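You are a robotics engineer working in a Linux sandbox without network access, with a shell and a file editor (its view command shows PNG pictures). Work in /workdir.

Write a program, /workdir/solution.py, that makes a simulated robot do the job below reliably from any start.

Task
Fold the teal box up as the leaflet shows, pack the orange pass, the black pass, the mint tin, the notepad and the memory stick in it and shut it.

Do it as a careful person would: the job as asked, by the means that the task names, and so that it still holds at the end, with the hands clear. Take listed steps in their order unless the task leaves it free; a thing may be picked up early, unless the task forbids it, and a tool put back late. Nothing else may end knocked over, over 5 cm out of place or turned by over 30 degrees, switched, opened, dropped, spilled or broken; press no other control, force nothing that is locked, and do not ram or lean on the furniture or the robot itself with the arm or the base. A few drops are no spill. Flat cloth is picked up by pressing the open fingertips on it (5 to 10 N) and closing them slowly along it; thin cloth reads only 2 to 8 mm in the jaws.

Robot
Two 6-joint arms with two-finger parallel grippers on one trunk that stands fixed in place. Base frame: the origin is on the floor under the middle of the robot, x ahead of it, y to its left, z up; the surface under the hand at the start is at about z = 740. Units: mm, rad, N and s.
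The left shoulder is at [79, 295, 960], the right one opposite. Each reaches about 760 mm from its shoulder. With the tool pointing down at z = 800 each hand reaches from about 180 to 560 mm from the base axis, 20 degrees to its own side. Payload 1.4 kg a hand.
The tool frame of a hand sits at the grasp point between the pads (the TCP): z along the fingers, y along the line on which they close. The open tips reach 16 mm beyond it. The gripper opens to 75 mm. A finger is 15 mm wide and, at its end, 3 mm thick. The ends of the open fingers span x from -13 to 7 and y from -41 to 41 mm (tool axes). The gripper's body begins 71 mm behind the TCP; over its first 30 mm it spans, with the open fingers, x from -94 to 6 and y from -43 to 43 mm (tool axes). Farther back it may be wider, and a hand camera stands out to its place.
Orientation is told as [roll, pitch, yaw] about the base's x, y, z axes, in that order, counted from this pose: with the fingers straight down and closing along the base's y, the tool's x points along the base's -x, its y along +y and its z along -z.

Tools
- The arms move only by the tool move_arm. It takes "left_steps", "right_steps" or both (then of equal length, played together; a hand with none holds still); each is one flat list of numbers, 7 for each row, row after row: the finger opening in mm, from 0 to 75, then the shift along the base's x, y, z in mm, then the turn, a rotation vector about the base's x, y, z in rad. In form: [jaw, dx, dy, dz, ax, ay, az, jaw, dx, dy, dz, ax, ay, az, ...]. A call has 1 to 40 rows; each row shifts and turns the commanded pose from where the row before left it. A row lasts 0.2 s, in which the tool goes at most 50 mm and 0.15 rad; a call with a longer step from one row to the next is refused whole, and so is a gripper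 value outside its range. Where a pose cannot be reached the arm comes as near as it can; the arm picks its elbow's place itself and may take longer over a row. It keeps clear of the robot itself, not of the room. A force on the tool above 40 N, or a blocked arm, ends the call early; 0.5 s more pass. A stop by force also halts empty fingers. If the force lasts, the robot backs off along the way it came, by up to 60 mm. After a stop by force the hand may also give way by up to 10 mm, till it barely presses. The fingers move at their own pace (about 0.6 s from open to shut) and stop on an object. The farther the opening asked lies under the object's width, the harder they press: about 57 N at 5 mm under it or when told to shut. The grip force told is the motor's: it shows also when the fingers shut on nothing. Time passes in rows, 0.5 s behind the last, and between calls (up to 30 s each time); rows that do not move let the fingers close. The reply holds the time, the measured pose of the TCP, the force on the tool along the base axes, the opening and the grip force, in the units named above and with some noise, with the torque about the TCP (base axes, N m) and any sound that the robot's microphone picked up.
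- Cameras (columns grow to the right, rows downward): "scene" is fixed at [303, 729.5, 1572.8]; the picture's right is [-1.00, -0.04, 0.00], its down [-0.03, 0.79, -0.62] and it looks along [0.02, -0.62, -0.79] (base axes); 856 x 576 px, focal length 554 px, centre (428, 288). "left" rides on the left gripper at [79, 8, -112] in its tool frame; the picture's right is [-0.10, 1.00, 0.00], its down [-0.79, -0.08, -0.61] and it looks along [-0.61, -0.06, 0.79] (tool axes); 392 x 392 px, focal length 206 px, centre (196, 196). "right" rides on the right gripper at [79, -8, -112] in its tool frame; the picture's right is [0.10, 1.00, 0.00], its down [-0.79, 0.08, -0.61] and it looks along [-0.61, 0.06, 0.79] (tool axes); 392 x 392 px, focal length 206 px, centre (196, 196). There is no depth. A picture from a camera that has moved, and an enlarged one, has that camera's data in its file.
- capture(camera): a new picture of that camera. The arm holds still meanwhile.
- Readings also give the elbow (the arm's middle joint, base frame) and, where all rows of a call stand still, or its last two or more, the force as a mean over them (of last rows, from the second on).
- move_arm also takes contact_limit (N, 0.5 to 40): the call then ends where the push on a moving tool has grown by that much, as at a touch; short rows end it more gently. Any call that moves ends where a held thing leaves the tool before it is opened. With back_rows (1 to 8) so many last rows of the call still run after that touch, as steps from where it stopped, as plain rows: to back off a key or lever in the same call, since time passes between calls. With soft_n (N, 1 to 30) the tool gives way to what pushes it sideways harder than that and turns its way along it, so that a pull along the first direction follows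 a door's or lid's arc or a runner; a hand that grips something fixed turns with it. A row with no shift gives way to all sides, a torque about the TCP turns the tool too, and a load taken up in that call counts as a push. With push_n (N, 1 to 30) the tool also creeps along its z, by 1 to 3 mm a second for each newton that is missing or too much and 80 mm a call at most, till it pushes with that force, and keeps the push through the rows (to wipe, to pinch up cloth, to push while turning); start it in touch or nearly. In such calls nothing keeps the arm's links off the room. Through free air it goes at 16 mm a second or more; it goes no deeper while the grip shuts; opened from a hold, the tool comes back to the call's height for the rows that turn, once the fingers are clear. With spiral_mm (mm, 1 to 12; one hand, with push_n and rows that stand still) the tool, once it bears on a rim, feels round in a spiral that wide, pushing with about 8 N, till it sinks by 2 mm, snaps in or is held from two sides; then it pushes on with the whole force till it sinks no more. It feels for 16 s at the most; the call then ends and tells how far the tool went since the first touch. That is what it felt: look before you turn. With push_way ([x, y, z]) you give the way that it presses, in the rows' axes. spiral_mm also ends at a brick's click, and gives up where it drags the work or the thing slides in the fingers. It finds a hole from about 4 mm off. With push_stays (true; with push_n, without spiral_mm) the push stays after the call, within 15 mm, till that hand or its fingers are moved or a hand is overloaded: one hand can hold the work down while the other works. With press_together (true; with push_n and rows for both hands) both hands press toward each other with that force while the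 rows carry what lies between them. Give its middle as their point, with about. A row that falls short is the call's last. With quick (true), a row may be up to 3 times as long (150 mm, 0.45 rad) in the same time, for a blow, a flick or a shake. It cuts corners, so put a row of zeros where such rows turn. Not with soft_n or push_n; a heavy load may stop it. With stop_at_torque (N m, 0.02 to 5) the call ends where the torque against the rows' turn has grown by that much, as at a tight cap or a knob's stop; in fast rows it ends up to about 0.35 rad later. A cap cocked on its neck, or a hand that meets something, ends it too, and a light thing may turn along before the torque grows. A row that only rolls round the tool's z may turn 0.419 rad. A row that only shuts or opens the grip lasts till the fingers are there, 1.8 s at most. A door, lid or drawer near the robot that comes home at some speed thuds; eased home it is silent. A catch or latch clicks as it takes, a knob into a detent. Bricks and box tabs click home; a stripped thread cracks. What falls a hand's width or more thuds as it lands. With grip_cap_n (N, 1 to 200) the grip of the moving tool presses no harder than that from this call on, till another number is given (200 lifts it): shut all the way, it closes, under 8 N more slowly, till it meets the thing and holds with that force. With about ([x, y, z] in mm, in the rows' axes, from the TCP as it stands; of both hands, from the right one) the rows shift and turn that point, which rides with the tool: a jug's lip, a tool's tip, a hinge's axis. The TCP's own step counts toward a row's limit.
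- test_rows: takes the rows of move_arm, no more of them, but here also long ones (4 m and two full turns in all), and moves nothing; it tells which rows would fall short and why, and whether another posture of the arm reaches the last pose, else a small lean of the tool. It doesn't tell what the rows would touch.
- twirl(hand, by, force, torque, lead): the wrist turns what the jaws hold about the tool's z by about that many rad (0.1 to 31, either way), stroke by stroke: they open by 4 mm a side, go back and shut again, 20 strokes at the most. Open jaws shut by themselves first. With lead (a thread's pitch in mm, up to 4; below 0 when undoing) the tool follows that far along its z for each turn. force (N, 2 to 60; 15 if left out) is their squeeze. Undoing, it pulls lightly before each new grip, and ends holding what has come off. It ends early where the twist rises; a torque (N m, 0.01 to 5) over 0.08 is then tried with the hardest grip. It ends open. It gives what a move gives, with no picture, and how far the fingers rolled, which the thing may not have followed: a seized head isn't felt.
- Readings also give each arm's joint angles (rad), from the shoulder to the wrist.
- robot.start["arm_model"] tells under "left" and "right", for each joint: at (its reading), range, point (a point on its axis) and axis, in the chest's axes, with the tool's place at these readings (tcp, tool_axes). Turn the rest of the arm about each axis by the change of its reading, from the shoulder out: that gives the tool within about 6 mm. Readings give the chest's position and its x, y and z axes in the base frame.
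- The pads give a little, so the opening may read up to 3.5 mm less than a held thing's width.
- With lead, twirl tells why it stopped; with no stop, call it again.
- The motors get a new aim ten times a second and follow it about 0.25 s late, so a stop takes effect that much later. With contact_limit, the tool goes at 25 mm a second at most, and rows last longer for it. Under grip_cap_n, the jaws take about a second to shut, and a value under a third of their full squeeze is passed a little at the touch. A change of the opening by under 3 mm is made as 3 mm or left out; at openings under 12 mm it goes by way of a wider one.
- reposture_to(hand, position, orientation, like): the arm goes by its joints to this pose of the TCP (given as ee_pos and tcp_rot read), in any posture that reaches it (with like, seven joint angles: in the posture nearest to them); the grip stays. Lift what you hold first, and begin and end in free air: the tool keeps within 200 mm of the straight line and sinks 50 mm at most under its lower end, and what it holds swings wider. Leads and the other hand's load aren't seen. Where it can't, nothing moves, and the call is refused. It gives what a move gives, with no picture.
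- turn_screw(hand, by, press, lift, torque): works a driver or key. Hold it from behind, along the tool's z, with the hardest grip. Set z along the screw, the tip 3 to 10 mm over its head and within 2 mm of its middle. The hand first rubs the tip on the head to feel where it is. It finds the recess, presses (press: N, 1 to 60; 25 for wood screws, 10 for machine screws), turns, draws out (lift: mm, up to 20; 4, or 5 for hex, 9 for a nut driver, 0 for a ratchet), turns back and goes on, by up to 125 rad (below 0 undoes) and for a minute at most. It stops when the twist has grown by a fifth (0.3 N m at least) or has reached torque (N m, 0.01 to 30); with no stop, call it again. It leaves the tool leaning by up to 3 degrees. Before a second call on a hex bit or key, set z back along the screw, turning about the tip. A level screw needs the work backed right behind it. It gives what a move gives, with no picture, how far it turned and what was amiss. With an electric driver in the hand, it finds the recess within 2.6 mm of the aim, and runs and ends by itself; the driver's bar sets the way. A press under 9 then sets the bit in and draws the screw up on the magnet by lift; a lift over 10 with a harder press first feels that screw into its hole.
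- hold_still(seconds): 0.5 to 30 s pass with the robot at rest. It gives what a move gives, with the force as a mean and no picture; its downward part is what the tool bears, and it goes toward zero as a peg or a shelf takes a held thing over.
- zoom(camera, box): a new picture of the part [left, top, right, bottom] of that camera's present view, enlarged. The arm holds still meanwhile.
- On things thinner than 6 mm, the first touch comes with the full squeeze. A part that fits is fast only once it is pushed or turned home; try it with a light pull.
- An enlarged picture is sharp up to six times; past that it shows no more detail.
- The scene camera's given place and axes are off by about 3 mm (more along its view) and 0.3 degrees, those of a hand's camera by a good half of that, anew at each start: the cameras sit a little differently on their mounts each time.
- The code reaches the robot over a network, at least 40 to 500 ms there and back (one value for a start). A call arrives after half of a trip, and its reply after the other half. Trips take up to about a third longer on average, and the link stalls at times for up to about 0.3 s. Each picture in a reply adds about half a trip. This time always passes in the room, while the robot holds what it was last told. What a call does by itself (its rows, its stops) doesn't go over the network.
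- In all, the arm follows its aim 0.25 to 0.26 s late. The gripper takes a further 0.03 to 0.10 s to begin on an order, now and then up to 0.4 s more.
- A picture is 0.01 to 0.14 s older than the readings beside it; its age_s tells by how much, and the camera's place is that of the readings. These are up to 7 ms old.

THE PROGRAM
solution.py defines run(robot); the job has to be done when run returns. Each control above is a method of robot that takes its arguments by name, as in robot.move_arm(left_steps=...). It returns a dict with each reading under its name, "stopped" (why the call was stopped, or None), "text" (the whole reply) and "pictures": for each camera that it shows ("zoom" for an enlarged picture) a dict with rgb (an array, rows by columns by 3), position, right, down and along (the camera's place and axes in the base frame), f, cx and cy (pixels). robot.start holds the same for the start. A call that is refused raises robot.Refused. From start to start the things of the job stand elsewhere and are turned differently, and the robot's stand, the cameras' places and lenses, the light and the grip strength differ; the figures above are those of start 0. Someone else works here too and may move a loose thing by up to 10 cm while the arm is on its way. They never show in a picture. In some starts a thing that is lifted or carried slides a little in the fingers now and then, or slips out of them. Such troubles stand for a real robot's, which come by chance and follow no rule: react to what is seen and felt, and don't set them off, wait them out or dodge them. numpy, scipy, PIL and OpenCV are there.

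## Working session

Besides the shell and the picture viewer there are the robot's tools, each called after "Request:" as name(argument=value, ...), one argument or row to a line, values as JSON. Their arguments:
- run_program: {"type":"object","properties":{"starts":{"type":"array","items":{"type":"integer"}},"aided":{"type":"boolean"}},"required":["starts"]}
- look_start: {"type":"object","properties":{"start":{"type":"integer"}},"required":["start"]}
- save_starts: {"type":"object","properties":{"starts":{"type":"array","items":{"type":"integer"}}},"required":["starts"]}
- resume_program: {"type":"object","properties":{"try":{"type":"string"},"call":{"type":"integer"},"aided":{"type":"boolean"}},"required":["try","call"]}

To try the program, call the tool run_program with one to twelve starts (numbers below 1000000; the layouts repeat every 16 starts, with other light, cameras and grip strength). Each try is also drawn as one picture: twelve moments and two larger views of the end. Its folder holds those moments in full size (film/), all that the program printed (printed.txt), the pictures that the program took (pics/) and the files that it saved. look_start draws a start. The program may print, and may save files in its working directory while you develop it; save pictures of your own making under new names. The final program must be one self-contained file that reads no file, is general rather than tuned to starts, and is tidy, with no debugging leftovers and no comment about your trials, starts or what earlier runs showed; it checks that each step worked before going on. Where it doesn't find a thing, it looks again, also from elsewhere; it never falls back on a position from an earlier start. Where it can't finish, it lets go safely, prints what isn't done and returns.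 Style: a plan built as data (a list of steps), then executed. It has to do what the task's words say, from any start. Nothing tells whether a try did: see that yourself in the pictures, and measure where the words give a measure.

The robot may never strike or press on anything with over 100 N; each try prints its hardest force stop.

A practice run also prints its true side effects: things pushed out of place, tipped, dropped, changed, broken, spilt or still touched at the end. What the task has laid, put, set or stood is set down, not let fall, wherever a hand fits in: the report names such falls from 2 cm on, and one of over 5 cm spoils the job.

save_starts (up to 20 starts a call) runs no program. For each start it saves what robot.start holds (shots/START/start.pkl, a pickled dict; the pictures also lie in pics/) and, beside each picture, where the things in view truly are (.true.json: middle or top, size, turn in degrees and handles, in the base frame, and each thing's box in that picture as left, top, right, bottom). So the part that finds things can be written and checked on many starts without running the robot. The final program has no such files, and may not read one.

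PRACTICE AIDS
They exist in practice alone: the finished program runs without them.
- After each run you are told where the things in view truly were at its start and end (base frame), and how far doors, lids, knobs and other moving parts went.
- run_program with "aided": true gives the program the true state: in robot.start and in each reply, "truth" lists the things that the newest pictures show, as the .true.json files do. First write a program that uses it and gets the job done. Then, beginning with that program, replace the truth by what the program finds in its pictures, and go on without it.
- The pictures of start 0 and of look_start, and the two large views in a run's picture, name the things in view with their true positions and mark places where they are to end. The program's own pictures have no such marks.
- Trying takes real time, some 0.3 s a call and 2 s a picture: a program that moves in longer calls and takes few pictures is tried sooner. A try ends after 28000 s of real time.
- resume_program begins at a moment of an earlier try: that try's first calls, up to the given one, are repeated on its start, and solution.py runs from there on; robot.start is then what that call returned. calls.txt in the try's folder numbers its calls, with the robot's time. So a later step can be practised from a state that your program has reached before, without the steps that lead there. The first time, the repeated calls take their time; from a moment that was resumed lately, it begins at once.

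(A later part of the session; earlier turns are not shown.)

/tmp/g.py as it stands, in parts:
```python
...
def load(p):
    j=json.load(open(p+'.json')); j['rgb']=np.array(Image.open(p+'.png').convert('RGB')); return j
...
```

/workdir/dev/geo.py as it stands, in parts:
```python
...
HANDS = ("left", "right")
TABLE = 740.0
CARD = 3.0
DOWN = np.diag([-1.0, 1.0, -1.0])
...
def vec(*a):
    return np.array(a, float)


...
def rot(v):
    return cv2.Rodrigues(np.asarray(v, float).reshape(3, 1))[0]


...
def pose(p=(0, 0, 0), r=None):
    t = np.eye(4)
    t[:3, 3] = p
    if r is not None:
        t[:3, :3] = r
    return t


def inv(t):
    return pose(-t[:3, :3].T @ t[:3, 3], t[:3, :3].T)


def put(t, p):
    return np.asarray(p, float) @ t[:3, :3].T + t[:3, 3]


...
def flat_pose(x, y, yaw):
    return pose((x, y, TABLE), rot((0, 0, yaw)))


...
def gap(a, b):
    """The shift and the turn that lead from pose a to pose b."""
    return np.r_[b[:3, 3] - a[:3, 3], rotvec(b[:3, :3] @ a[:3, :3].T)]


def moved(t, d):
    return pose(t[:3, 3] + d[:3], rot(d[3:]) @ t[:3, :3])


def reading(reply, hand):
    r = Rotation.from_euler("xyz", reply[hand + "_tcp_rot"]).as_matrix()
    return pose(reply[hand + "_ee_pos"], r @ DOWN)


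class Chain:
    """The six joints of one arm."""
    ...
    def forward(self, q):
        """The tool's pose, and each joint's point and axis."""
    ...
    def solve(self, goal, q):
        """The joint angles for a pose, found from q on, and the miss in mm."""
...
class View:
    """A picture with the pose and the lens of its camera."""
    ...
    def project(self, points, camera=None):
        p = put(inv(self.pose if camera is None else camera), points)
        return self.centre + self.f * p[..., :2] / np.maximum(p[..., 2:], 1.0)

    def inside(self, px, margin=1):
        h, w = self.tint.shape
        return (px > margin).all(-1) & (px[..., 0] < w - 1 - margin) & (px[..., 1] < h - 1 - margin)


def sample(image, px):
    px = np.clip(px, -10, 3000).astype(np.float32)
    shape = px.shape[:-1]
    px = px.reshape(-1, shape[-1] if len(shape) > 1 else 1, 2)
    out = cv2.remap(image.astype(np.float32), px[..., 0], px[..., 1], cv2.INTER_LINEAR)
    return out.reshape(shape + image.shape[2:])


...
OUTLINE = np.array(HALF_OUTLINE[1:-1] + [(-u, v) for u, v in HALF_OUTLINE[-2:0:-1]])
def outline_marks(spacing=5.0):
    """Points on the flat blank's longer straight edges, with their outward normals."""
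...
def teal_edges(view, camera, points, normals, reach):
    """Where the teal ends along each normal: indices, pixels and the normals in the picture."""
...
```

```bash
cd /workdir/dev; cat > /tmp/d.py <<'E'
import sys; sys.path.insert(0,'/workdir/dev')
from tools import *
res=pickle.load(open('/tmp/cal.pkl','rb'))
def grav(ch,q):
    t,p,a=ch.forward(q)
    com=[(p[1]+p[2])/2,(p[2]+p[3])/2,(p[3]+p[4])/2,p[5],put(t,(-40,0,-90))]
    m=[1.2,0.9,0.45,0.4,0.6]
    tau=np.zeros(6)
    for j in range(1,6):
        for k in range(j-1,5): tau[j]+=a[j]@np.cross((com[k]-p[j])/1000,(0,0,-9.8*m[k]))
    M=sum(np.cross((c-p[0])/1000,(0,0,-9.8*mm)) for c,mm in zip(com,m))
    return tau,M
S=dict(off=[.04]*6,cam=[2]*3+[.003]*3,sag=[.01]*6,bias=[1],tr=[20]*3,br=[.02]*3,flex=[.003]*3,back=[.003]*6,gb=[.003]*6)
ix={};k=0
for n,v in S.items(): ix[n]=slice(k,k+len(v)); k+=len(v)
NP=k
for s,(am,out) in res.items():
  for h in HANDS:
    ch=Chain(am[h]); D=[o for o in out if o[0]==h]
    G=[grav(ch,o[1]) for o in D]; F0=[inv(ch.forward(o[1])[0]) for o in D]
    SG=[np.sign(D[k][1]-(D[k-1][1] if k else ch.at)) for k in range(len(D))]
    for use in ('off cam bias tr sag br back','off cam bias tr sag flex back','off cam bias tr sag br back gb'):
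        use=use.split()
        sig=np.concatenate([np.array(v)*(1 if n in use else 1e-4) for n,v in S.items()])
        def tcp(x,k):
            o=D[k]; return pose(x[ix['tr']]+ch.points[0],rot(x[ix['br']]+x[ix['flex']]*G[k][1]))@pose(-ch.points[0])@ch.forward(o[1]+x[ix['off']]+x[ix['sag']]*G[k][0]+x[ix['back']]*SG[k]+x[ix['gb']]*np.tanh(G[k][0]/.05))[0]@F0[k]@o[2]
        def cam(x,k):
            o=D[k]; c=x[ix['cam']]; return tcp(x,k)@pose(c[:3],rot(c[3:]))@inv(o[2])@o[3]
        def f(x):
            r=[]
            for k,o in enumerate(D):
                p=put(inv(cam(x,k)),o[4][::3]); px=o[8]+o[7]*p[:,:2]/p[:,2:]
                r.append((((px-o[5][::3])*o[6][::3]).sum(1)+x[ix['bias']])/.5)
            return np.r_[np.concatenate(r),x/sig]
        o=least_squares(f,np.zeros(NP),loss='soft_l1',x_scale=sig); x=o.x
        rms=np.sqrt(np.mean(f(x)[:-NP]**2))*.5
        print(s,h[0],'rms %.2f'%rms,*[f'{n}{np.round(x[ix[n]]*np.where(np.array(S[n])<.1,57.3,1),2).tolist()}'.replace(' ','') for n in use if n not in('off','cam') or len(use)==8])
E
python3 /tmp/d.py
```

```text
2 l rms 0.35 bias[-0.83] tr[-6.62,-0.01,1.13] sag[0.0,0.06,-0.01,0.51,0.98,0.28] br[-0.15,-1.35,0.04] back[-0.15,-0.03,-0.02,-0.02,-0.05,-0.01]
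2 l rms 0.44 bias[-1.06] tr[-5.29,-3.32,0.57] sag[-0.0,0.68,-0.01,0.5,0.42,0.16] flex[-0.59,-0.68,-0.0] back[-0.16,-0.03,-0.01,0.02,-0.07,0.03]
2 l rms 0.30 off[-0.17,0.47,0.52,-2.43,-0.45,0.51] cam[-0.34,1.66,-4.05,-0.0,0.1,-0.01] bias[-0.81] tr[-6.94,-0.1,0.61] sag[-0.0,0.06,-0.02,0.41,0.67,0.06] br[-0.15,-1.37,0.04] back[-0.15,-0.04,-0.03,-0.01,-0.05,-0.02] gb[-0.0,0.0,0.0,0.14,0.06,0.14]
2 r rms 0.39 bias[-0.33] tr[4.09,-4.34,-2.07] sag[-0.0,0.07,0.0,0.81,1.28,0.08] br[-0.04,-0.81,-0.11] back[-0.13,0.02,0.02,0.01,-0.04,-0.04]
2 r rms 0.41 bias[-0.32] tr[3.65,-3.43,-2.54] sag[0.0,0.17,-0.03,0.81,0.65,0.0] flex[-0.06,-0.13,-0.0] back[-0.14,0.03,0.04,0.01,-0.04,-0.03]
2 r rms 0.31 off[-0.52,-0.53,0.12,1.07,-2.31,2.54] cam[-1.11,-1.29,3.13,0.1,-0.0,0.03] bias[-0.38] tr[3.92,-4.17,-2.87] sag[0.0,0.07,-0.03,0.52,0.52,0.01] br[-0.19,-0.67,-0.13] back[-0.12,-0.01,0.0,-0.01,-0.03,-0.04] gb[0.0,-0.0,0.0,0.15,0.07,0.02]
9 l rms 0.44 bias[-0.44] tr[2.16,0.14,0.89] sag[0.0,0.07,0.12,0.42,0.85,-0.38] br[-0.15,-0.91,0.01] back[-0.12,-0.08,-0.05,-0.04,-0.03,-0.05]
9 l rms 0.48 bias[-0.75] tr[3.93,-1.23,1.77] sag[0.0,0.47,0.13,0.26,0.3,-0.17] flex[-0.4,-0.44,0.0] back[-0.14,-0.07,-0.02,0.01,-0.03,-0.03]
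9 l rms 0.38 off[-0.05,-0.15,0.3,-0.39,-0.3,-0.73] cam[-0.21,1.18,-0.16,-0.14,-0.06,0.01] bias[-0.48] tr[1.79,-0.19,-0.94] sag[0.0,0.07,0.06,0.33,0.83,-0.05] br[-0.18,-0.99,0.01] back[-0.13,-0.06,-0.05,-0.06,-0.03,-0.07] gb[0.0,-0.0,0.0,0.12,0.05,-0.09]
9 r rms 0.35 bias[-0.07] tr[11.58,2.39,-0.68] sag[0.0,0.05,0.09,0.48,0.87,0.05] br[-0.07,-1.34,0.06] back[-0.08,-0.02,0.03,0.01,-0.08,-0.04]
9 r rms 0.42 bias[-0.17] tr[12.37,4.27,-1.76] sag[-0.0,0.2,0.03,0.44,0.09,0.09] flex[-0.09,-0.19,0.0] back[-0.09,0.0,0.06,0.03,-0.05,-0.04]
9 r rms 0.34 off[0.24,0.78,-0.07,2.23,0.89,-0.89] cam[-0.35,0.87,0.03,0.0,-0.14,-0.03] bias[-0.13] tr[11.8,2.4,-0.53] sag[0.0,0.05,0.05,0.46,0.71,0.03] br[-0.07,-1.37,0.06] back[-0.08,-0.03,0.02,0.01,-0.08,-0.04] gb[-0.0,0.0,-0.0,0.08,0.04,0.06]
12 l rms 0.31 bias[-0.41] tr[2.97,0.89,1.8] sag[-0.0,0.03,0.21,0.39,0.99,0.11] br[0.06,-1.11,0.05] back[-0.13,-0.05,-0.03,-0.01,-0.02,0.0]
12 l rms 0.42 bias[-0.58] tr[3.4,-1.08,1.77] sag[0.0,0.39,0.25,0.37,0.63,0.03] flex[-0.32,-0.41,0.0] back[-0.14,-0.02,0.01,0.02,-0.01,0.03]
12 l rms 0.26 off[-0.21,0.62,-0.35,-0.65,-1.3,-1.58] cam[0.7,0.31,0.74,-0.06,-0.12,0.0] bias[-0.42] tr[2.49,0.91,1.58] sag[-0.0,0.03,0.21,0.31,0.56,0.02] br[0.07,-1.12,0.05] back[-0.13,-0.06,-0.04,-0.01,-0.02,-0.01] gb[-0.0,0.0,-0.0,0.14,0.08,0.03]
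12 r rms 0.29 bias[-0.35] tr[-17.07,0.43,2.81] sag[-0.0,0.09,-0.03,0.58,1.32,0.21] br[-0.08,-0.65,0.04] back[-0.13,0.01,0.01,-0.0,-0.07,-0.06]
12 r rms 0.30 bias[-0.54] tr[-17.31,1.6,3.66] sag[-0.0,0.41,-0.01,0.65,1.22,0.15] flex[-0.31,-0.37,-0.0] back[-0.14,0.02,0.03,0.01,-0.07,-0.05]
12 r rms 0.26 off[0.12,-0.92,1.13,-5.06,0.46,-0.7] cam[0.32,2.22,-0.4,-0.11,-0.15,-0.03] bias[-0.34] tr[-17.49,0.66,2.93] sag[-0.0,0.08,-0.04,0.45,0.94,0.06] br[-0.16,-0.6,0.03] back[-0.12,-0.01,-0.01,-0.01,-0.06,-0.05] gb[0.0,-0.0,0.01,0.08,0.04,0.15]
```

```bash
cd /workdir/dev
cat > arms.py <<'E'

# ---------------------------------------------------------------- arms

class Arm:
    """One arm: what it was told, what it reads, and how it truly stands for a reading."""

    MASSES = (1.2, 0.9, 0.45, 0.4, 0.6)
    SAG = np.radians([0, 0.07, 0.04, 0.43, 0.7, 0.05])
    PLAY_LOADED = np.radians([0, 0, 0, 0.12, 0.06, 0.06])
    PLAY_MOVED = np.radians([-0.12, -0.02, -0.02, -0.01, -0.05, -0.04])
    # joint zeros, shift and lean of the shoulder, shift and turn of the camera, more sag in joints 2 to 4
    USUAL = np.r_[np.zeros(10), -0.017, np.zeros(10)]
    SPREAD = np.r_[0.012, 0.015, 0.015, 0.05, 0.035, 0.04, 12, 3, 2.5, 0.003, 0.006, 0.002,
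                   1.2, 1.5, 2.0, 0.002, 0.002, 0.002, 0.0004, 0.001, 0.002]

    def __init__(self, hand, start):
        self.hand = hand
        self.side = 1 if hand == "left" else -1
        self.chain = Chain(start["arm_model"][hand])
        self.errors = self.USUAL.copy()
        self.q = self.chain.at
        self.way = np.zeros(6)
        self.note(start)
        self.told, self.jaw = self.read, 75.0
        self.goal = self.now()
        self.trim = np.zeros(6)

    def note(self, reply):
        q = np.array(reply[self.hand + "_joint angles"])[Chain.USED]
        self.way = np.where(np.abs(q - self.q) > 0.006, np.sign(q - self.q), self.way)
        self.q, self.read = q, reading(reply, self.hand)
        self.force = np.array(reply[self.hand + "_contact_force"])
        self.width = reply[self.hand + "_grip_width"]

    def load(self, q):
        """The torque of the arm's own weight on each joint."""
        t, p, axes = self.chain.forward(q)
        centres = np.array([*(p[1:4] + p[2:5]) / 2, p[5], put(t, (-40, 0, -90))])
        weights = np.outer(self.MASSES, (0, 0, -0.0098))
        return np.r_[0, [axes[j] @ np.cross(centres[j - 1:] - p[j], weights[j - 1:]).sum(0) for j in range(1, 6)]]

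    def bent(self, q, load, way, errors):
        """The tool's true pose at these joint readings."""
        q = q + errors[:6] + (self.SAG + np.r_[0, errors[18:21], 0, 0]) * load
        q = q + self.PLAY_LOADED * np.tanh(load / 0.05) + self.PLAY_MOVED * way
        foot = self.chain.points[0]
        return pose(foot + errors[6:9], rot(errors[9:12])) @ pose(-foot) @ self.chain.forward(q)[0]

    def stance(self):
        """All that is needed to tell the present true pose under any errors."""
        return self.q, self.load(self.q), self.way, inv(self.chain.forward(self.q)[0]) @ self.read

    def now(self):
        q, load, way, rest = self.stance()
        return self.bent(q, load, way, self.errors) @ rest

    def camera(self, stance, mount, errors):
        q, load, way, rest = stance
        return self.bent(q, load, way, errors) @ rest @ pose(errors[12:15], rot(errors[15:18])) @ mount

    def order(self, goal, q):
        """The pose to command for a true pose, its joint angles, and the miss."""
        told = self.chain.forward(q)[0]
        for _ in range(3):
            told = moved(told, gap(self.bent(q, self.load(q), 0, self.errors), goal))
            q, miss = self.chain.solve(told, q)
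            if miss > 10:
                break
        return told, q, miss

    def reach(self, goal):
        """How far inside its joint ranges the arm is at a true pose; below 0 where it can't get there."""
        q = vec(self.side * -np.arctan2(goal[1, 3] - 300 * self.side, goal[0, 3] - 60), 0.4, 1.8, 0.6, 1.57, 0)
        q, miss = self.chain.solve(goal, q)
        low, high = self.chain.range.T
        return min((q - low).min(), (high - q).min(), q[2] - 0.45) if miss < 1 else -miss / 100


def between(a, b, mm, rad):
    """Evenly spaced poses after a, up to b."""
    d = gap(a, b)
    n = int(max(1, np.ceil(np.linalg.norm(d[:3]) / mm), np.ceil(np.linalg.norm(d[3:]) / rad)))
    return [moved(a, d * (k + 1) / n) for k in range(n)]


class Body:
    """Moves both arms through true poses and takes pictures."""

    def __init__(self, robot):
        self.robot = robot
        self.arm = {hand: Arm(hand, robot.start) for hand in HANDS}
        self.reply = robot.start
        self.heard = ""
        self.scene = np.eye(4)

    def move(self, paths, jaws=None, mm=40.0, rad=0.13, **options):
        """Takes each hand through its list of poses. Returns why it was stopped, or None."""
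        plans = {}
        for hand, path in paths.items():
            arm = self.arm[hand]
            arm.jaw = float((jaws or {}).get(hand, arm.jaw))
            goals = [arm.goal]
            for goal in path:
                goals += between(goals[-1], goal, mm, rad)
            q, told, plans[hand] = arm.q, arm.told, []
            for goal in goals[1:]:
                order, q, _ = arm.order(moved(goal, arm.trim), q)
                plans[hand] += [(step, goal) for step in between(told, order, 48, 0.148)]
                told = order
        count = max(map(len, plans.values()))
        for first in range(0, count, 40):
            chunks, rows = {}, {}
            for hand, plan in plans.items():
                arm = self.arm[hand]
                chunks[hand] = (plan + plan[-1:] * count)[first:min(first + 40, count)]
                told = [arm.told] + [step for step, _ in chunks[hand]]
                rows[hand + "_steps"] = [round(float(x), 5) for a, b in zip(told, told[1:]) for x in (arm.jaw, *gap(a, b))]
            self.take(self.robot.move_arm(**rows, **options))
            for hand, chunk in chunks.items():
                arm = self.arm[hand]
                if self.reply["stopped"]:
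                    steps = [arm.told] + [step for step, _ in chunk]
                    line = [p for a, b in zip(steps, steps[1:]) for p in between(a, b, 0.5, 0.004)]
                    arm.told = min(line, key=lambda p: np.linalg.norm(gap(p, arm.read) * (1, 1, 1, 100, 100, 100)))
                    arm.goal = moved(arm.now(), gap(arm.read, arm.told))
                    arm.trim = np.zeros(6)
                else:
                    arm.told, arm.goal = chunk[-1]
            if self.reply["stopped"]:
                return self.reply["stopped"]
        return None

    def take(self, reply):
        self.reply = reply
        self.heard += " ".join(line for line in reply["text"].split("\n") if "sound" in line or "heard" in line)
        for arm in self.arm.values():
            arm.note(reply)

    def go(self, hand, *path, jaw=None, **options):
        return self.move({hand: path}, None if jaw is None else {hand: jaw}, **options)

    def settle(self, hand, within=0.8, tries=3):
        """Takes out what the joints' friction left between the hand and its goal."""
        arm = self.arm[hand]
        for _ in range(tries):
            miss = gap(arm.now(), arm.goal)[:3]
            if np.linalg.norm(miss) < within:
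                break
            arm.trim[:3] = np.clip(arm.trim[:3] + 0.8 * miss, -5, 5)
            self.go(hand, arm.goal)

    def look(self, camera, box=None):
        """A picture with its camera's true pose."""
        reply = self.robot.capture(camera=camera) if box is None else self.robot.zoom(camera=camera, box=box)
        view = View(reply["pictures"][camera if box is None else "zoom"])
        if camera == "scene":
            view.pose = view.pose @ self.scene
        else:
            arm = self.arm[camera]
            view.stance, view.mount = arm.stance(), inv(arm.read) @ view.pose
            view.pose = arm.camera(view.stance, view.mount, arm.errors)
        return view


def tool(yaw, lean=0.0, toward=0.0):
    """The tool turned by yaw from straight down, its fingers then swung by lean toward a compass direction (degrees)."""
    yaw, lean, toward = np.radians([yaw, lean, toward])
    return rot(lean * vec(np.sin(toward), -np.cos(toward), 0)) @ rot((0, 0, yaw)) @ DOWN


def at(point, r, tip=(0, 0, 16)):
    """The tool's pose that puts a point of the tool at a point of the room."""
    return pose(np.asarray(point, float) - r @ np.asarray(tip, float), r)


def raised(t, dz):
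    return pose((0, 0, dz)) @ t


# ---------------------------------------------------------------- finding the blank, and the robot's own errors

def find_blank(view):
    """The flat blank's pose from a picture of the whole table, and the share of it that was seen."""
    cell = 5.0
    x, y = np.meshgrid(np.arange(-150, 1150, cell), np.arange(-900, 900, cell))
    px = view.project(np.dstack([x, y, np.full_like(x, TABLE + CARD)]))
    teal = sample(view.teal, px) * view.inside(px)
    best = (-np.inf, None)
    for yaw in np.radians(np.arange(0, 360, 3)):
        shape = np.zeros((171, 171), np.uint8)
        corners = OUTLINE @ rot((0, 0, yaw))[:2, :2].T / cell + 85
        cv2.fillPoly(shape, [np.round(corners * 16).astype(np.int32)], 1, shift=4)
        pattern = 2.5 * shape - 1.5 * cv2.dilate(shape, np.ones((9, 9), np.uint8))
        _, score, _, (i, j) = cv2.minMaxLoc(cv2.matchTemplate(teal.astype(np.float32), pattern.astype(np.float32), cv2.TM_CCORR))
        best = max(best, (score / shape.sum(), (x[0, i + 85], y[j + 85, 0], yaw)), key=lambda b: b[0])
    place = np.array(best[1])
    marks, normals = outline_marks()
    for reach in (8, 4, 3):
        frame = flat_pose(*place)
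        i, px, n = teal_edges(view, view.pose, put(frame, marks), normals @ frame[:3, :3].T, reach)
        if len(i) > 20:
            place = least_squares(lambda p: ((view.project(put(flat_pose(*p), marks[i])) - px) * n).sum(1),
                                  place, loss="cauchy", x_scale=(1, 1, 0.005)).x
    return flat_pose(*place), best[0]


def match_outline(view, frame):
    """The blank's edges in a picture whose camera may be some degrees off: marks, pixels and normals."""
    marks, normals = outline_marks()
    points, ways = put(frame, marks), normals @ frame[:3, :3].T
    inner, outer = view.project(points - 7 * ways), view.project(points + 7 * ways)
    shifts = np.stack(np.meshgrid(*[np.arange(-36, 37, 3)] * 2), -1).reshape(-1, 1, 2)
    best = (-1, None)
    for roll in np.radians(np.arange(-6, 7, 2)):
        r = rot((0, 0, roll))[:2, :2]
        a, b = [(p - view.centre) @ r.T + view.centre + shifts for p in (inner, outer)]
        hits = (sample(view.teal, a) * (1 - sample(view.teal, b)) * view.inside(a) * view.inside(b)).sum(1)
        k = hits.argmax()
        best = max(best, (hits[k], vec(shifts[k, 0, 1] / view.f, -shifts[k, 0, 0] / view.f, -roll)), key=lambda b: b[0])
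    spread = vec(10, 10, 10, 0.06, 0.06, 0.06)
    x = np.r_[0, 0, 0, best[1]]
    camera = lambda x: view.pose @ pose(x[:3], rot(x[3:]))
    for reach, noise in ((12, 3), (8, 1.5), (4, 0.6), (3, 0.4)):
        i, px, n = teal_edges(view, camera(x), points, ways, reach)
        if len(i) < 40:
            return None
        off = lambda x: ((view.project(points[i], camera(x)) - px) * n).sum(1)
        x = least_squares(lambda x: np.r_[off(x) / noise, x / spread], x, loss="cauchy", x_scale=spread).x
    good = np.abs(off(x)) < 1.2
    return (marks[i][good], px[good], n[good]) if good.mean() > 0.8 else None


def fit_arm(arm, shots, frame):
    """Sets the arm's errors to those that best explain its camera's pictures of the blank."""
    def misfit(x):
        errors = Arm.USUAL + x[:-1] * Arm.SPREAD
        off = [((view.project(put(frame, marks[::2]), arm.camera(view.stance, view.mount, errors)) - px[::2]) * n[::2]).sum(1)
               for view, (marks, px, n) in shots]
        return np.r_[(np.concatenate(off) + 0.4 * x[-1] - 0.4) / 1.5, x]

    fit = least_squares(misfit, np.r_[(arm.errors - Arm.USUAL) / Arm.SPREAD, 0], loss="soft_l1", max_nfev=15)
    arm.errors = Arm.USUAL + fit.x[:-1] * Arm.SPREAD
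    arm.goal = moved(arm.now(), gap(arm.read, arm.told))
    return 1.5 * np.sqrt(np.mean(fit.fun[:-len(fit.x)] ** 2))
E
cat > harness.py <<'E'

import pickle, os, sys, time, traceback
np.set_printoptions(precision=1, suppress=True, linewidth=220)
SHORT={'left side':'Ls','right side':'Rs','left front ear':'Lf','right front ear':'Rf','left back ear':'Lb','right back ear':'Rb','front wall':'F','wall top':'T','inner wall':'I','back wall':'B','lid':'Lid','left lid wing':'Lw','right lid wing':'Rw','lid flap':'Fl'}
class Spy:
    """dev wrapper: counts calls, logs"""
    def __init__(self, robot, n=0):
        self.r=robot; self.n=n; self.start=robot.start; self.Refused=robot.Refused; self.truth=robot.start.get('truth'); self.log=[]
    def __getattr__(self, name):
        def call(**kw):
            self.n+=1
            r=getattr(self.r,name)(**kw)
            self.truth=r.get('truth',self.truth)
            self.log.append((self.n,name,kw,{k:v for k,v in r.items() if k!='pictures'}))
            return r
        return call
    def __getstate__(self): return {}
    def __setstate__(self,s): pass
SPY=None
LOG=None
def say(*a):
    print(f'[{SPY.n}]',*a,file=LOG,flush=True)
def tstate():
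    if not SPY.truth: return ''
    T={t['name']:t for t in SPY.truth}; b=T.get('teal box')
    return (f"box {b['centre']} y{b['yaw']:.0f} t{b['tilt']} " if b else '')+' '.join(f"{s}{T['teal box '+n]['now']:.0f}" for n,s in SHORT.items() if 'teal box '+n in T)
def checkpoint(name,state):
    pickle.dump((SPY.n,state),open(f'ck_{name}.pkl','wb')); say('CHECKPOINT',name)
def begin(robot,resume=None):
    global SPY,LOG
    LOG=open('log.txt','w')
    if resume:
        class U(pickle.Unpickler):
            def find_class(s,m,n): return globals()[n] if n in globals() and isinstance(globals()[n],type) and 'numpy' not in m and 'scipy' not in m else super().find_class(m,n)
        n,state=U(open(resume,'rb')).load(); SPY=Spy(robot,n); return state
    SPY=Spy(robot)
def finish():
    pickle.dump(SPY.log,open('calls.pkl','wb'))
E
cat > cal.py <<'E'

PARK = {"left": pose((260, 470, 990), tool(0)), "right": pose((260, -470, 990), tool(0))}

def survey_poses(arm, frame, count=9):
    """Varied poses from which the hand's camera sees much of the blank's outline."""
    marks = put(frame, outline_marks(20)[0])
    mount = vec(79, 8 * arm.side, -112)
    rng = np.random.default_rng(1)
    options = []
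    while len(options) < 60:
        r = tool(-arm.side * 45 + rng.uniform(-75, 75), rng.uniform(0, 30), rng.uniform(0, 360))
        target = put(frame, (rng.uniform(-100, 100), rng.uniform(-150, 250), 0))
        eye = target - r @ vec(-0.3, 0, 0.95) * rng.uniform(210, 330)
        goal = pose(eye - r @ mount, r)
        d = (marks - eye) @ r
        seen = (np.abs(d[:, 1]) < 0.8 * d[:, 2]) & (d[:, 0] < 0.08 * d[:, 2]) & (d[:, 0] > -0.65 * d[:, 2])
        if (goal[2, 3] > 830 and 220 < goal[0, 3] < frame[0, 3] + 50 and arm.side * goal[1, 3] > -170
                and seen.sum() > 22 and arm.reach(goal) > 0.2):
            options.append(goal)
    apart = lambda a, b: np.linalg.norm(gap(a, b) * (1, 1, 1, 250, 250, 250))
    chosen = [max(options, key=lambda p: p[2, 3] + 300 * -p[2, 2])]
    while len(chosen) < count:
        chosen.append(max(options, key=lambda p: min(apart(p, c) for c in chosen)))
    tour = [chosen.pop(0)]
    while chosen:
        tour.append(chosen.pop(int(np.argmin([apart(tour[-1], p) for p in chosen]))))
    return tour

def calibrate(body, frame):
    for hand, arm in body.arm.items():
        shots = []
        for goal in survey_poses(arm, frame):
            body.go(hand, goal)
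            view = body.look(hand)
            edges = match_outline(view, frame)
            if edges:
                shots.append((view, edges))
                if len(shots) in (1, 3):
                    fit_arm(arm, shots, frame)
        rms = fit_arm(arm, shots, frame)
        say(hand, len(shots), 'rms %.2f' % rms, (arm.errors - Arm.USUAL) / Arm.SPREAD)
        body.go(hand, PARK[hand])
E
cat > exp.py <<'E'

def true_flat(truth):
    LOCAL={'teal box':(0,0),'teal box lid flap':(0,317.7),'teal box lid':(0,144.5),'teal box right lid wing':(102,231.2),'teal box left lid wing':(-102,231.2),'teal box left side':(-106.6,0),'teal box right side':(106.6,0),'teal box left back ear':(-133.8,88.3),'teal box right back ear':(133.8,88.3),'teal box left front ear':(-133.8,-88.3),'teal box right front ear':(133.8,-88.3),'teal box back wall':(0,91.7),'teal box front wall':(0,-91.7),'teal box wall top':(0,-145),'teal box inner wall':(0,-151.7)}
    T={t['name']:t for t in truth}
    A=np.array([LOCAL[n] for n in T if n in LOCAL]); B=np.array([T[n].get('pivot',T[n].get('centre'))[:2] for n in T if n in LOCAL])
    a,b=A-A.mean(0),B-B.mean(0)
    yaw=np.arctan2((a[:,0]*b[:,1]-a[:,1]*b[:,0]).sum(),(a*b).sum())
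    return flat_pose(*(B.mean(0)-rot((0,0,yaw))[:2,:2]@A.mean(0)),yaw)
def run(robot):
    begin(robot)
    body=Body(SPY)
    body.move({h:[PARK[h]] for h in HANDS})
    v=body.look('scene'); f,sc=find_blank(v); frame=true_flat(SPY.truth)
    say('blank',sc,gap(frame,f)[:3],np.degrees(gap(frame,f)[5]))
    calibrate(body,frame)
    checkpoint('cal',(body,frame))
    for h in HANDS:
        arm=body.arm[h]
        for (u,v,r) in ((0,0,tool(-arm.side*45)),(-80,-arm.side*60,tool(-arm.side*90,20,0)),(-20,50,tool(-arm.side*45,30,-arm.side*45))):
            body.go(h,at(put(frame,(u,v,80)),r),jaw=0)
            body.go(h,at(put(frame,(u,v,12)),r)); e0=gap(arm.goal,arm.now())[:3]
            body.settle(h); e1=gap(arm.goal,arm.now())[:3]
            body.go(h,at(put(frame,(u,v,-3)),r),mm=5)
            say(h,'lag',e0,'settled',e1,'tip',put(inv(frame)@arm.now(),(0,0,16))-(u,v,0),arm.force)
            arm.trim[:]=0
            body.go(h,at(put(frame,(u,v,80)),r))
        body.go(h,PARK[h])
    finish()
E
cat > build.sh <<'E'
cd /workdir/dev; cat geo.py arms.py harness.py cal.py exp.py > ../solution.py; python3 -m py_compile ../solution.py
E
sh build.sh; cat > /tmp/t.py <<'E'
import sys,time; sys.path.insert(0,'/workdir/dev'); sys.path.insert(0,'/workdir')
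from tools import true_flat as tf, pickle, json
from solution import *
for s in range(16):
    st=pickle.load(open(f'/workdir/shots/{s}/start.pkl','rb')); t=time.time()
    f,sc=find_blank(View(st['pictures']['scene']))
    B=tf([json.load(open(f'/workdir/shots/{s}/pics/000_{c}.true.json'))['things'] for c in ('scene','left','right')])
    t1=time.time(); n=len(survey_poses(Arm('left',st),B))
    print(s,round(sc,2),gap(B,f)[:2],np.degrees(gap(B,f)[5]).round(1),round(t1-t,1),round(time.time()-t1,1))
E
python3 /tmp/t.py
```

```text
0 0.72 [ 1. -3.] 0.1 0.4 0.4
1 0.63 [0.2 0.6] 0.0 0.3 0.4
2 0.95 [-6.3  3.5] 0.1 0.3 0.4
3 0.67 [1.1 3.9] 0.1 0.3 0.4
4 0.91 [-4.1 11.4] -0.2 0.3 0.6
5 0.96 [0.4 2.5] 0.1 0.3 0.4
6 0.74 [1.6 0.6] -0.2 0.3 0.5
7 0.95 [-2.8 -3.5] -0.1 0.3 0.6
8 0.62 [-3.4 -3.1] -0.2 0.3 0.4
9 0.97 [11.1  0.1] 0.3 0.3 0.5
10 0.63 [2.9 1.1] -0.1 0.3 0.3
11 0.6 [1.  9.8] 0.1 0.3 0.4
12 0.61 [-2.6  5.3] -0.1 0.3 0.4
13 0.75 [-4.1  1.5] 0.0 0.3 0.4
14 0.94 [-3.6 12.2] 0.1 0.3 0.4
15 0.55 [2.1 9.5] -0.0 0.3 0.4
```

Request:
run_program(
  starts=[9,2],
  aided=true,
)

```text
start 9: the program crashed; ended at 55 s after 40 calls; force stops 0; side effects: none; picture: runs/005_start9/film.png
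truly, at the start (base frame, mm): teal box middle [445.0, -4.0, 741.0], turned -12.0 degrees; orange pass middle [350.0, -358.0, 748.0], turned -114.0 degrees; teal box inside top [445.0, -2.0, 743.0], turned -12.0 degrees; black pass middle [497.0, -427.0, 748.0], turned 24.0 degrees; mint tin middle [320.0, 384.0, 749.0], turned 46.0 degrees; notepad middle [396.0, 506.0, 749.0], turned 95.0 degrees; memory stick middle [506.0, 429.0, 749.0], turned 133.0 degrees; teal box left lid wing middle [373.0, 251.0, 741.0], turned to 0.0 degrees (shut 90.0, open 0.0); teal box left back ear middle [338.0, 138.0, 741.0], turned to 0.0 degrees (shut 90.0, open 0.0); teal box left front ear middle [290.0, -92.0, 741.0], turned to -0.0 degrees (shut 90.0, open 0.0); teal box left side middle [314.0, 23.0, 741.0], turned to 0.0 degrees (shut 90.0, open 0.0); teal box lid middle [492.0, 222.0, 741.0], turned to 0.0 degrees (shut 90.0, open 0.0); teal box back wall middle [469.0, 112.0, 741.0], turned to -0.0 degrees (shut 90.0, open 0.0); teal box front wall middle [420.0, -120.0, 741.0], turned to -0.0 degrees (shut 90.0, open 0.0); teal box wall top middle [414.0, -149.0, 741.0], turned to -0.0 degrees (shut 90.0, open 0.0); teal box inner wall middle [408.0, -178.0, 741.0], turned to -0.0 degrees (shut 90.0, open 0.0)
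truly, at the end (base frame, mm): teal box middle [445.0, -4.0, 741.0], turned -12.0 degrees; orange pass middle [350.0, -358.0, 748.0], turned -114.0 degrees; teal box inside top [445.0, -2.0, 743.0], turned -12.0 degrees; black pass middle [497.0, -427.0, 748.0], turned 24.0 degrees; mint tin middle [320.0, 384.0, 749.0], turned 46.0 degrees; notepad middle [396.0, 506.0, 749.0], turned 95.0 degrees; memory stick middle [506.0, 429.0, 749.0], turned 133.0 degrees; teal box left front ear middle [290.0, -92.0, 741.0], turned to -0.0 degrees (shut 90.0, open 0.0); teal box inner wall middle [408.0, -178.0, 741.0], turned to -0.0 degrees (shut 90.0, open 0.0); teal box left lid wing middle [373.0, 251.0, 741.0], turned to 0.0 degrees (shut 90.0, open 0.0); teal box wall top middle [414.0, -149.0, 741.0], turned to -0.0 degrees (shut 90.0, open 0.0); teal box front wall middle [420.0, -120.0, 741.0], turned to -0.0 degrees (shut 90.0, open 0.0); teal box left side middle [314.0, 23.0, 741.0], turned to 0.0 degrees (shut 90.0, open 0.0); teal box lid flap middle [514.0, 328.0, 741.0], turned to 0.0 degrees (shut 90.0, open 0.0); teal box lid middle [492.0, 222.0, 741.0], turned to 0.0 degrees (shut 90.0, open 0.0); teal box left back ear middle [338.0, 138.0, 741.0], turned to 0.0 degrees (shut 90.0, open 0.0)
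truly, parts that move: teal box left lid wing turns from 90 (shut) to 0 (open) degrees: 0 at the start, 0 to 0 on the way, 0 at the end; teal box left back ear turns from 90 (shut) to 0 (open) degrees: 0 at the start, 0 to 0 on the way, 0 at the end; teal box left front ear turns from 90 (shut) to 0 (open) degrees: -0 at the start, -0 to -0 on the way, -0 at the end; teal box left side turns from 90 (shut) to 0 (open) degrees: 0 at the start, 0 to 0 on the way, 0 at the end; teal box lid turns from 90 (shut) to 0 (open) degrees: 0 at the start, 0 to 0 on the way, 0 at the end; teal box back wall turns from 90 (shut) to 0 (open) degrees: -0 at the start, -0 to -0 on the way, -0 at the end; teal box front wall turns from 90 (shut) to 0 (open) degrees: -0 at the start, -0 to -0 on the way, -0 at the end; teal box wall top turns from 90 (shut) to 0 (open) degrees: -0 at the start, -0 to -0 on the way, -0 at the end
Traceback (most recent call last):
  File "solution.py", line 529, in run
    checkpoint('cal',(body,frame))
    ~~~~~~~~~~^^^^^^^^^^^^^^^^^^^^
  File "solution.py", line 461, in checkpoint
    pickle.dump((SPY.n,state),open(f'ck_{name}.pkl','wb')); say('CHECKPOINT',name)
    ~~~~~~~~~~~^^^^^^^^^^^^^^^^^^^^^^^^^^^^^^^^^^^^^^^^^^^
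_pickle.PicklingError: Can't pickle <class '<run_path>.Body'>: import of module '<run_path>' failed

start 2: the program crashed; ended at 55 s after 40 calls; force stops 0; side effects: none; picture: runs/005_start2/film.png
truly, at the start (base frame, mm): teal box middle [419.0, -103.0, 741.0], turned -3.0 degrees; orange pass middle [321.0, -409.0, 748.0], turned 29.0 degrees; teal box inside top [419.0, -102.0, 743.0], turned -3.0 degrees; black pass middle [567.0, -400.0, 748.0], turned 39.0 degrees; mint tin middle [531.0, 318.0, 749.0], turned 171.0 degrees; notepad middle [352.0, 313.0, 749.0], turned 52.0 degrees; memory stick middle [613.0, 414.0, 749.0], turned 155.0 degrees; green lanyard head middle [350.0, -789.0, 795.0], turned -90.0 degrees; teal box inner wall middle [410.0, -281.0, 741.0], turned to -0.0 degrees (shut 90.0, open 0.0); teal box wall top middle [411.0, -251.0, 741.0], turned to -0.0 degrees (shut 90.0, open 0.0); teal box left front ear middle [280.0, -214.0, 741.0], turned to -0.0 degrees (shut 90.0, open 0.0); teal box front wall middle [413.0, -222.0, 741.0], turned to -0.0 degrees (shut 90.0, open 0.0); teal box lid flap middle [436.0, 236.0, 741.0], turned to 0.0 degrees (shut 90.0, open 0.0); long lanyard rest middle [341.0, -865.0, 765.0], turned -90.0 degrees; teal box left lid wing middle [308.0, 137.0, 741.0], turned to 0.0 degrees (shut 90.0, open 0.0); teal box right front ear middle [545.0, -228.0, 741.0], turned to -0.0 degrees (shut 90.0, open 0.0)
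truly, at the end (base frame, mm): teal box middle [419.0, -103.0, 741.0], turned -3.0 degrees; orange pass middle [321.0, -409.0, 748.0], turned 29.0 degrees; teal box inside top [419.0, -102.0, 743.0], turned -3.0 degrees; black pass middle [567.0, -400.0, 748.0], turned 39.0 degrees; mint tin middle [531.0, 318.0, 749.0], turned 171.0 degrees; notepad middle [352.0, 313.0, 749.0], turned 52.0 degrees; memory stick middle [613.0, 414.0, 749.0], turned 155.0 degrees; teal box inner wall middle [410.0, -281.0, 741.0], turned to -0.0 degrees (shut 90.0, open 0.0); teal box left front ear middle [280.0, -214.0, 741.0], turned to -0.0 degrees (shut 90.0, open 0.0); teal box wall top middle [411.0, -251.0, 741.0], turned to -0.0 degrees (shut 90.0, open 0.0); teal box front wall middle [413.0, -222.0, 741.0], turned to -0.0 degrees (shut 90.0, open 0.0); teal box lid flap middle [436.0, 236.0, 741.0], turned to 0.0 degrees (shut 90.0, open 0.0); green lanyard head middle [350.0, -789.0, 795.0], turned -90.0 degrees; teal box left lid wing middle [308.0, 137.0, 741.0], turned to 0.0 degrees (shut 90.0, open 0.0); teal box left side middle [286.0, -97.0, 741.0], turned to 0.0 degrees (shut 90.0, open 0.0); teal box right front ear middle [545.0, -228.0, 741.0], turned to -0.0 degrees (shut 90.0, open 0.0)
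truly, parts that move: teal box inner wall turns from 90 (shut) to 0 (open) degrees: -0 at the start, -0 to -0 on the way, -0 at the end; teal box wall top turns from 90 (shut) to 0 (open) degrees: -0 at the start, -0 to -0 on the way, -0 at the end; teal box left front ear turns from 90 (shut) to 0 (open) degrees: -0 at the start, -0 to -0 on the way, -0 at the end; teal box front wall turns from 90 (shut) to 0 (open) degrees: -0 at the start, -0 to -0 on the way, -0 at the end; teal box lid flap turns from 90 (shut) to 0 (open) degrees: 0 at the start, 0 to 0 on the way, 0 at the end; teal box left lid wing turns from 90 (shut) to 0 (open) degrees: 0 at the start, 0 to 0 on the way, 0 at the end; teal box right front ear turns from 90 (shut) to 0 (open) degrees: -0 at the start, -0 to -0 on the way, -0 at the end; teal box left side turns from 90 (shut) to 0 (open) degrees: 0 at the start, 0 to 0 on the way, 0 at the end
Traceback (most recent call last):
  File "solution.py", line 529, in run
    checkpoint('cal',(body,frame))
    ~~~~~~~~~~^^^^^^^^^^^^^^^^^^^^
  File "solution.py", line 461, in checkpoint
    pickle.dump((SPY.n,state),open(f'ck_{name}.pkl','wb')); say('CHECKPOINT',name)
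    ~~~~~~~~~~~^^^^^^^^^^^^^^^^^^^^^^^^^^^^^^^^^^^^^^^^^^^
_pickle.PicklingError: Can't pickle <class '<run_path>.Body'>: import of module '<run_path>' failed
```

```bash
cd /workdir; cat runs/005*/log.txt
```

```text
[2] blank 0.9488219748356772 [-6.2  3.5  0. ] 0.12479311482805865
[20] left 9 rms 0.29 [-0.2  0.3  0.2 -0.8 -0.2  0.2 -0.6  0.1 -0.2 -0.5 -1.   0.  -0.6  0.9 -2.2 -0.1  0.4 -0.  -0.2 -0.1 -0.2]
[39] right 9 rms 0.33 [-1.   0.4  0.5  0.  -1.2  1.1  0.4 -1.5  0.2 -0.3  0.5 -0.1 -1.  -0.6  0.6  1.2  0.4  0.1 -0.8 -0.3 -0.2]
[2] blank 0.8563109618125097 [10.7  0.3  0. ] 0.20694673310024392
[20] left 9 rms 0.36 [ 0.2  0.2  1.  -0.4 -0.1 -0.2  0.2 -0.   0.4  0.   0.1 -0.  -0.3  0.8 -0.9 -0.6  0.2 -0.  -1.6 -0.   0.1]
[39] right 9 rms 0.83 [ -0.    2.2   0.9   1.8   0.5  -0.6   0.6   0.3  -4.9   2.6  -1.8   0.    0.4   0.8   0.1  -1.2  -0.3  -0.1   1.5 -18.9  16.7]
```

```bash
cd /workdir/dev; python3 - <<'E'
s=open('harness.py').read()
a=s.index("def checkpoint")
s=s[:a]+'''import types
def _mod():
    m=types.ModuleType('solmod'); sys.modules['solmod']=m
    for n,c in list(globals().items()):
        if isinstance(c,type) and c.__module__ in ('<run_path>','solution','solmod','__main__'): c.__module__='solmod'; setattr(m,n,c)
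def checkpoint(name,state):
    pickle.dump((SPY.n,state),open(f'ck_{name}.pkl','wb')); say('CHECKPOINT',name)
def begin(robot,resume=None):
    global SPY,LOG
    LOG=open('log.txt','w'); _mod()
    SPY=Spy(robot)
    if resume:
        SPY.n,state=pickle.load(open('/workdir/runs/'+resume,'rb'))
        return state
def snap(body,centre,size=170):
    c=SPY.scene; d=np.asarray(centre)-c.pose[:3,3]; x,y=c.project(np.asarray(centre,float)); s=size*c.f/(d@c.pose[:3,2])
    return body.look('scene',[float(v) for v in (max(0,x-1.45*s),max(0,y-s),min(856,x+1.45*s),min(576,y+s))])
def true_flat(truth):
    LOCAL={'teal box':(0,0),'teal box lid flap':(0,317.7),'teal box lid':(0,144.5),'teal box right lid wing':(102,231.2),'teal box left lid wing':(-102,231.2),'teal box left side':(-106.6,0),'teal box right side':(106.6,0),'teal box left back ear':(-133.8,88.3),'teal box right back ear':(133.8,88.3),'teal box left front ear':(-133.8,-88.3),'teal box right front ear':(133.8,-88.3),'teal box back wall':(0,91.7),'teal box front wall':(0,-91.7),'teal box wall top':(0,-145),'teal box inner wall':(0,-151.7)}
    T={t['name']:t for t in truth}
    ok=[n for n in T if n in LOCAL and abs(T[n].get('pivot',T[n].get('centre'))[2]-741.5)<1.6]
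    if len(ok)<3: return flat_pose(*T['teal box']['centre'][:2],np.radians(T['teal box']['yaw']))
    A=np.array([LOCAL[n] for n in ok]); B=np.array([T[n].get('pivot',T[n].get('centre'))[:2] for n in ok])
    a,b=A-A.mean(0),B-B.mean(0)
    yaw=np.arctan2((a[:,0]*b[:,1]-a[:,1]*b[:,0]).sum(),(a*b).sum())
    return flat_pose(*(B.mean(0)-rot((0,0,yaw))[:2,:2]@A.mean(0)),yaw)
def run(robot):
    try:
        main(robot)
    except Exception:
        traceback.print_exc(file=LOG); print('EXC')
    finally:
        pickle.dump(SPY.log,open('calls.pkl','wb')); LOG.close()
'''
open('harness.py','w').write(s)
s=open('arms.py').read()
a=s.index("def fit_arm")
s=s[:a]+'''def fit_arm(arm, shots, frame):
    """Sets the arm's errors to those that best explain its camera's pictures. Returns each picture's misfit (px)."""
    def offsets(x):
        errors = Arm.USUAL + x[:-1] * Arm.SPREAD
        return [((view.project(put(frame, marks[::2]), arm.camera(view.stance, view.mount, errors)) - px[::2]) * n[::2]).sum(1)
                + 0.4 * x[-1] - 0.4 for view, (marks, px, n) in shots]

    def misfit(x):
        return np.r_[np.concatenate([off / np.sqrt(1.5 ** 2 + np.mean(off ** 2)) for off in offsets(x)]), x]

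    x = least_squares(lambda x: np.r_[np.concatenate(offsets(x)) / 10, x], np.zeros(len(Arm.USUAL) + 1), max_nfev=6).x
    x = least_squares(misfit, x, max_nfev=20).x
    arm.errors = Arm.USUAL + x[:-1] * Arm.SPREAD
    arm.goal = moved(arm.now(), gap(arm.read, arm.told))
    return np.array([np.sqrt(np.mean(off ** 2)) for off in offsets(x)])
'''
open('arms.py','w').write(s)
s=open('cal.py').read()
s=s.replace('''        rms = fit_arm(arm, shots, frame)
        say(hand, len(shots), 'rms %.2f' % rms, (arm.errors - Arm.USUAL) / Arm.SPREAD)
''','''        misfit = fit_arm(arm, shots, frame)
        while misfit.max() > 0.9 and len(shots) > 4:
            say('drop', misfit)
            shots.pop(misfit.argmax())
            misfit = fit_arm(arm, shots, frame)
        say(hand, misfit, (arm.errors - Arm.USUAL) / Arm.SPREAD)
''')
open('cal.py','w').write(s)
E
cat > exp.py <<'E'

def main(robot):
    begin(robot)
    body=Body(SPY)
    body.move({h:[PARK[h]] for h in HANDS})
    v=SPY.scene=body.look('scene'); f,sc=find_blank(v); frame=true_flat(SPY.truth)
    calibrate(body,frame)
    checkpoint('cal',(body,frame,v))
    for h in HANDS:
        arm=body.arm[h]
        for (u,v,r) in ((0,0,tool(-arm.side*45)),(-80,-arm.side*60,tool(-arm.side*90,20,0)),(-20,50,tool(-arm.side*45,30,-arm.side*45))):
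            body.go(h,at(put(frame,(u,v,80)),r),jaw=0)
            body.go(h,at(put(frame,(u,v,12)),r)); e0=gap(arm.goal,arm.now())[:3]
            body.settle(h); e1=gap(arm.goal,arm.now())[:3]
            body.go(h,at(put(frame,(u,v,-3)),r),mm=5)
            say(h,'lag',e0,'settled',e1,'tip',put(inv(frame)@arm.now(),(0,0,16))-(u,v,0),arm.force)
            arm.trim[:]=0
            body.go(h,at(put(frame,(u,v,80)),r))
        body.go(h,PARK[h])
E
sh build.sh
```

```text
(no output)
```

Request:
run_program(
  starts=[9],
  aided=true,
)

```text
start 9: the program ran to its end; ended at 109 s after 84 calls; force stops 0; side effects: none; picture: runs/006_start9/film.png
truly, at the start (base frame, mm): teal box middle [445.0, -4.0, 741.0], turned -12.0 degrees; orange pass middle [350.0, -358.0, 748.0], turned -114.0 degrees; teal box inside top [445.0, -2.0, 743.0], turned -12.0 degrees; black pass middle [497.0, -427.0, 748.0], turned 24.0 degrees; mint tin middle [320.0, 384.0, 749.0], turned 46.0 degrees; notepad middle [396.0, 506.0, 749.0], turned 95.0 degrees; memory stick middle [506.0, 429.0, 749.0], turned 133.0 degrees; teal box left lid wing middle [373.0, 251.0, 741.0], turned to 0.0 degrees (shut 90.0, open 0.0); teal box left back ear middle [338.0, 138.0, 741.0], turned to 0.0 degrees (shut 90.0, open 0.0); teal box left front ear middle [290.0, -92.0, 741.0], turned to -0.0 degrees (shut 90.0, open 0.0); teal box left side middle [314.0, 23.0, 741.0], turned to 0.0 degrees (shut 90.0, open 0.0); teal box lid middle [492.0, 222.0, 741.0], turned to 0.0 degrees (shut 90.0, open 0.0); teal box back wall middle [469.0, 112.0, 741.0], turned to -0.0 degrees (shut 90.0, open 0.0); teal box front wall middle [420.0, -120.0, 741.0], turned to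 -0.0 degrees (shut 90.0, open 0.0); teal box wall top middle [414.0, -149.0, 741.0], turned to -0.0 degrees (shut 90.0, open 0.0); teal box inner wall middle [408.0, -178.0, 741.0], turned to -0.0 degrees (shut 90.0, open 0.0)
truly, at the end (base frame, mm): teal box middle [448.0, -6.0, 742.0], turned -12.0 degrees; orange pass middle [350.0, -358.0, 748.0], turned -114.0 degrees; teal box inside top [448.0, -4.0, 743.0], turned -12.0 degrees; black pass middle [497.0, -427.0, 748.0], turned 24.0 degrees; mint tin middle [320.0, 384.0, 749.0], turned 46.0 degrees; notepad middle [396.0, 506.0, 749.0], turned 95.0 degrees; memory stick middle [506.0, 429.0, 749.0], turned 133.0 degrees; teal box left back ear middle [341.0, 136.0, 742.0], turned to 0.0 degrees (shut 90.0, open 0.0); teal box back wall middle [472.0, 110.0, 742.0], turned to 0.0 degrees (shut 90.0, open 0.0); teal box left lid wing middle [375.0, 249.0, 742.0], turned to 0.0 degrees (shut 90.0, open 0.0); teal box left side middle [317.0, 21.0, 742.0], turned to 0.0 degrees (shut 90.0, open 0.0); teal box lid middle [495.0, 220.0, 741.0], turned to -0.0 degrees (shut 90.0, open 0.0); teal box right back ear middle [602.0, 82.0, 742.0], turned to 0.0 degrees (shut 90.0, open 0.0); teal box left front ear middle [293.0, -94.0, 742.0], turned to 0.0 degrees (shut 90.0, open 0.0); teal box lid flap middle [517.0, 327.0, 741.0], turned to 0.0 degrees (shut 90.0, open 0.0); teal box right lid wing middle [616.0, 199.0, 742.0], turned to 0.0 degrees (shut 90.0, open 0.0)
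truly, parts that move: teal box left lid wing turns from 90 (shut) to 0 (open) degrees: 0 at the start, 0 to 0 on the way, 0 at the end; teal box left back ear turns from 90 (shut) to 0 (open) degrees: 0 at the start, 0 to 0 on the way, 0 at the end; teal box left front ear turns from 90 (shut) to 0 (open) degrees: -0 at the start, -0 to -0 on the way, 0 at the end; teal box left side turns from 90 (shut) to 0 (open) degrees: 0 at the start, 0 to 0 on the way, 0 at the end; teal box lid turns from 90 (shut) to 0 (open) degrees: 0 at the start, 0 to 0 on the way, -0 at the end; teal box back wall turns from 90 (shut) to 0 (open) degrees: -0 at the start, -0 to -0 on the way, 0 at the end; teal box front wall turns from 90 (shut) to 0 (open) degrees: -0 at the start, -0 to -0 on the way, 0 at the end; teal box wall top turns from 90 (shut) to 0 (open) degrees: -0 at the start, -0 to -0 on the way, -0 at the end
```

```bash
cd /workdir; cat runs/006*/log.txt
```

```text
[20] left [0.2 0.2 0.2 0.3 0.2 0.5 0.3 0.4 0.2] [-0.2  0.   0.3 -0.2 -0.1 -0.3  0.1 -0.1  0.  -0.2  0.5  0.  -0.4  0.7 -0.2 -0.7 -0.6 -0.  -1.4  0.4  0.7]
[39] drop [0.3 0.5 0.2 0.3 0.3 0.3 0.4 5.2 6. ]
[39] drop [0.3 0.5 0.2 0.3 0.3 0.3 0.4 5.3]
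[39] right [0.3 0.5 0.2 0.3 0.3 0.3 0.4] [ 0.3  1.   0.2  0.6  0.5 -0.5  0.9  1.2  0.3 -0.6 -1.   0.  -0.5  0.2 -0.5 -0.6 -0.7 -0.  -0.5 -0.2  1.1]
[40] CHECKPOINT cal
[46] left lag [ 0.  17.1  1.4] settled [4.9 7.3 6.9] tip [3.9 7.4 5.5] [ 6.3 -5.2 -1.5]
[53] left lag [ 1.1 14.1  6.4] settled [-0.2 11.9 -0.6] tip [-0.7  9.2  4.4] [-0.6  0.7  2.9]
[60] left lag [ 0.6 13.7  5.9] settled [ 1.3 12.   0.2] tip [ 4.  10.2  7.2] [-2.3  1.9  3.8]
[68] right lag [-83.9 167.  105.2] settled [-84.1 166.5 104.2] tip [-117.9  151.9   94.1] [4.9 6.2 2.2]
[75] right lag [-18.2  99.1 120.9] settled [-15.9  93.9 114.9] tip [-40.   88.8 112.7] [-3.4 -5.4 -1.2]
[82] right lag [-49.3 111.8  63.6] settled [-43.7 106.4  58.4] tip [-68.1  94.4  54.1] [-2.9 -3.1  2.1]
```

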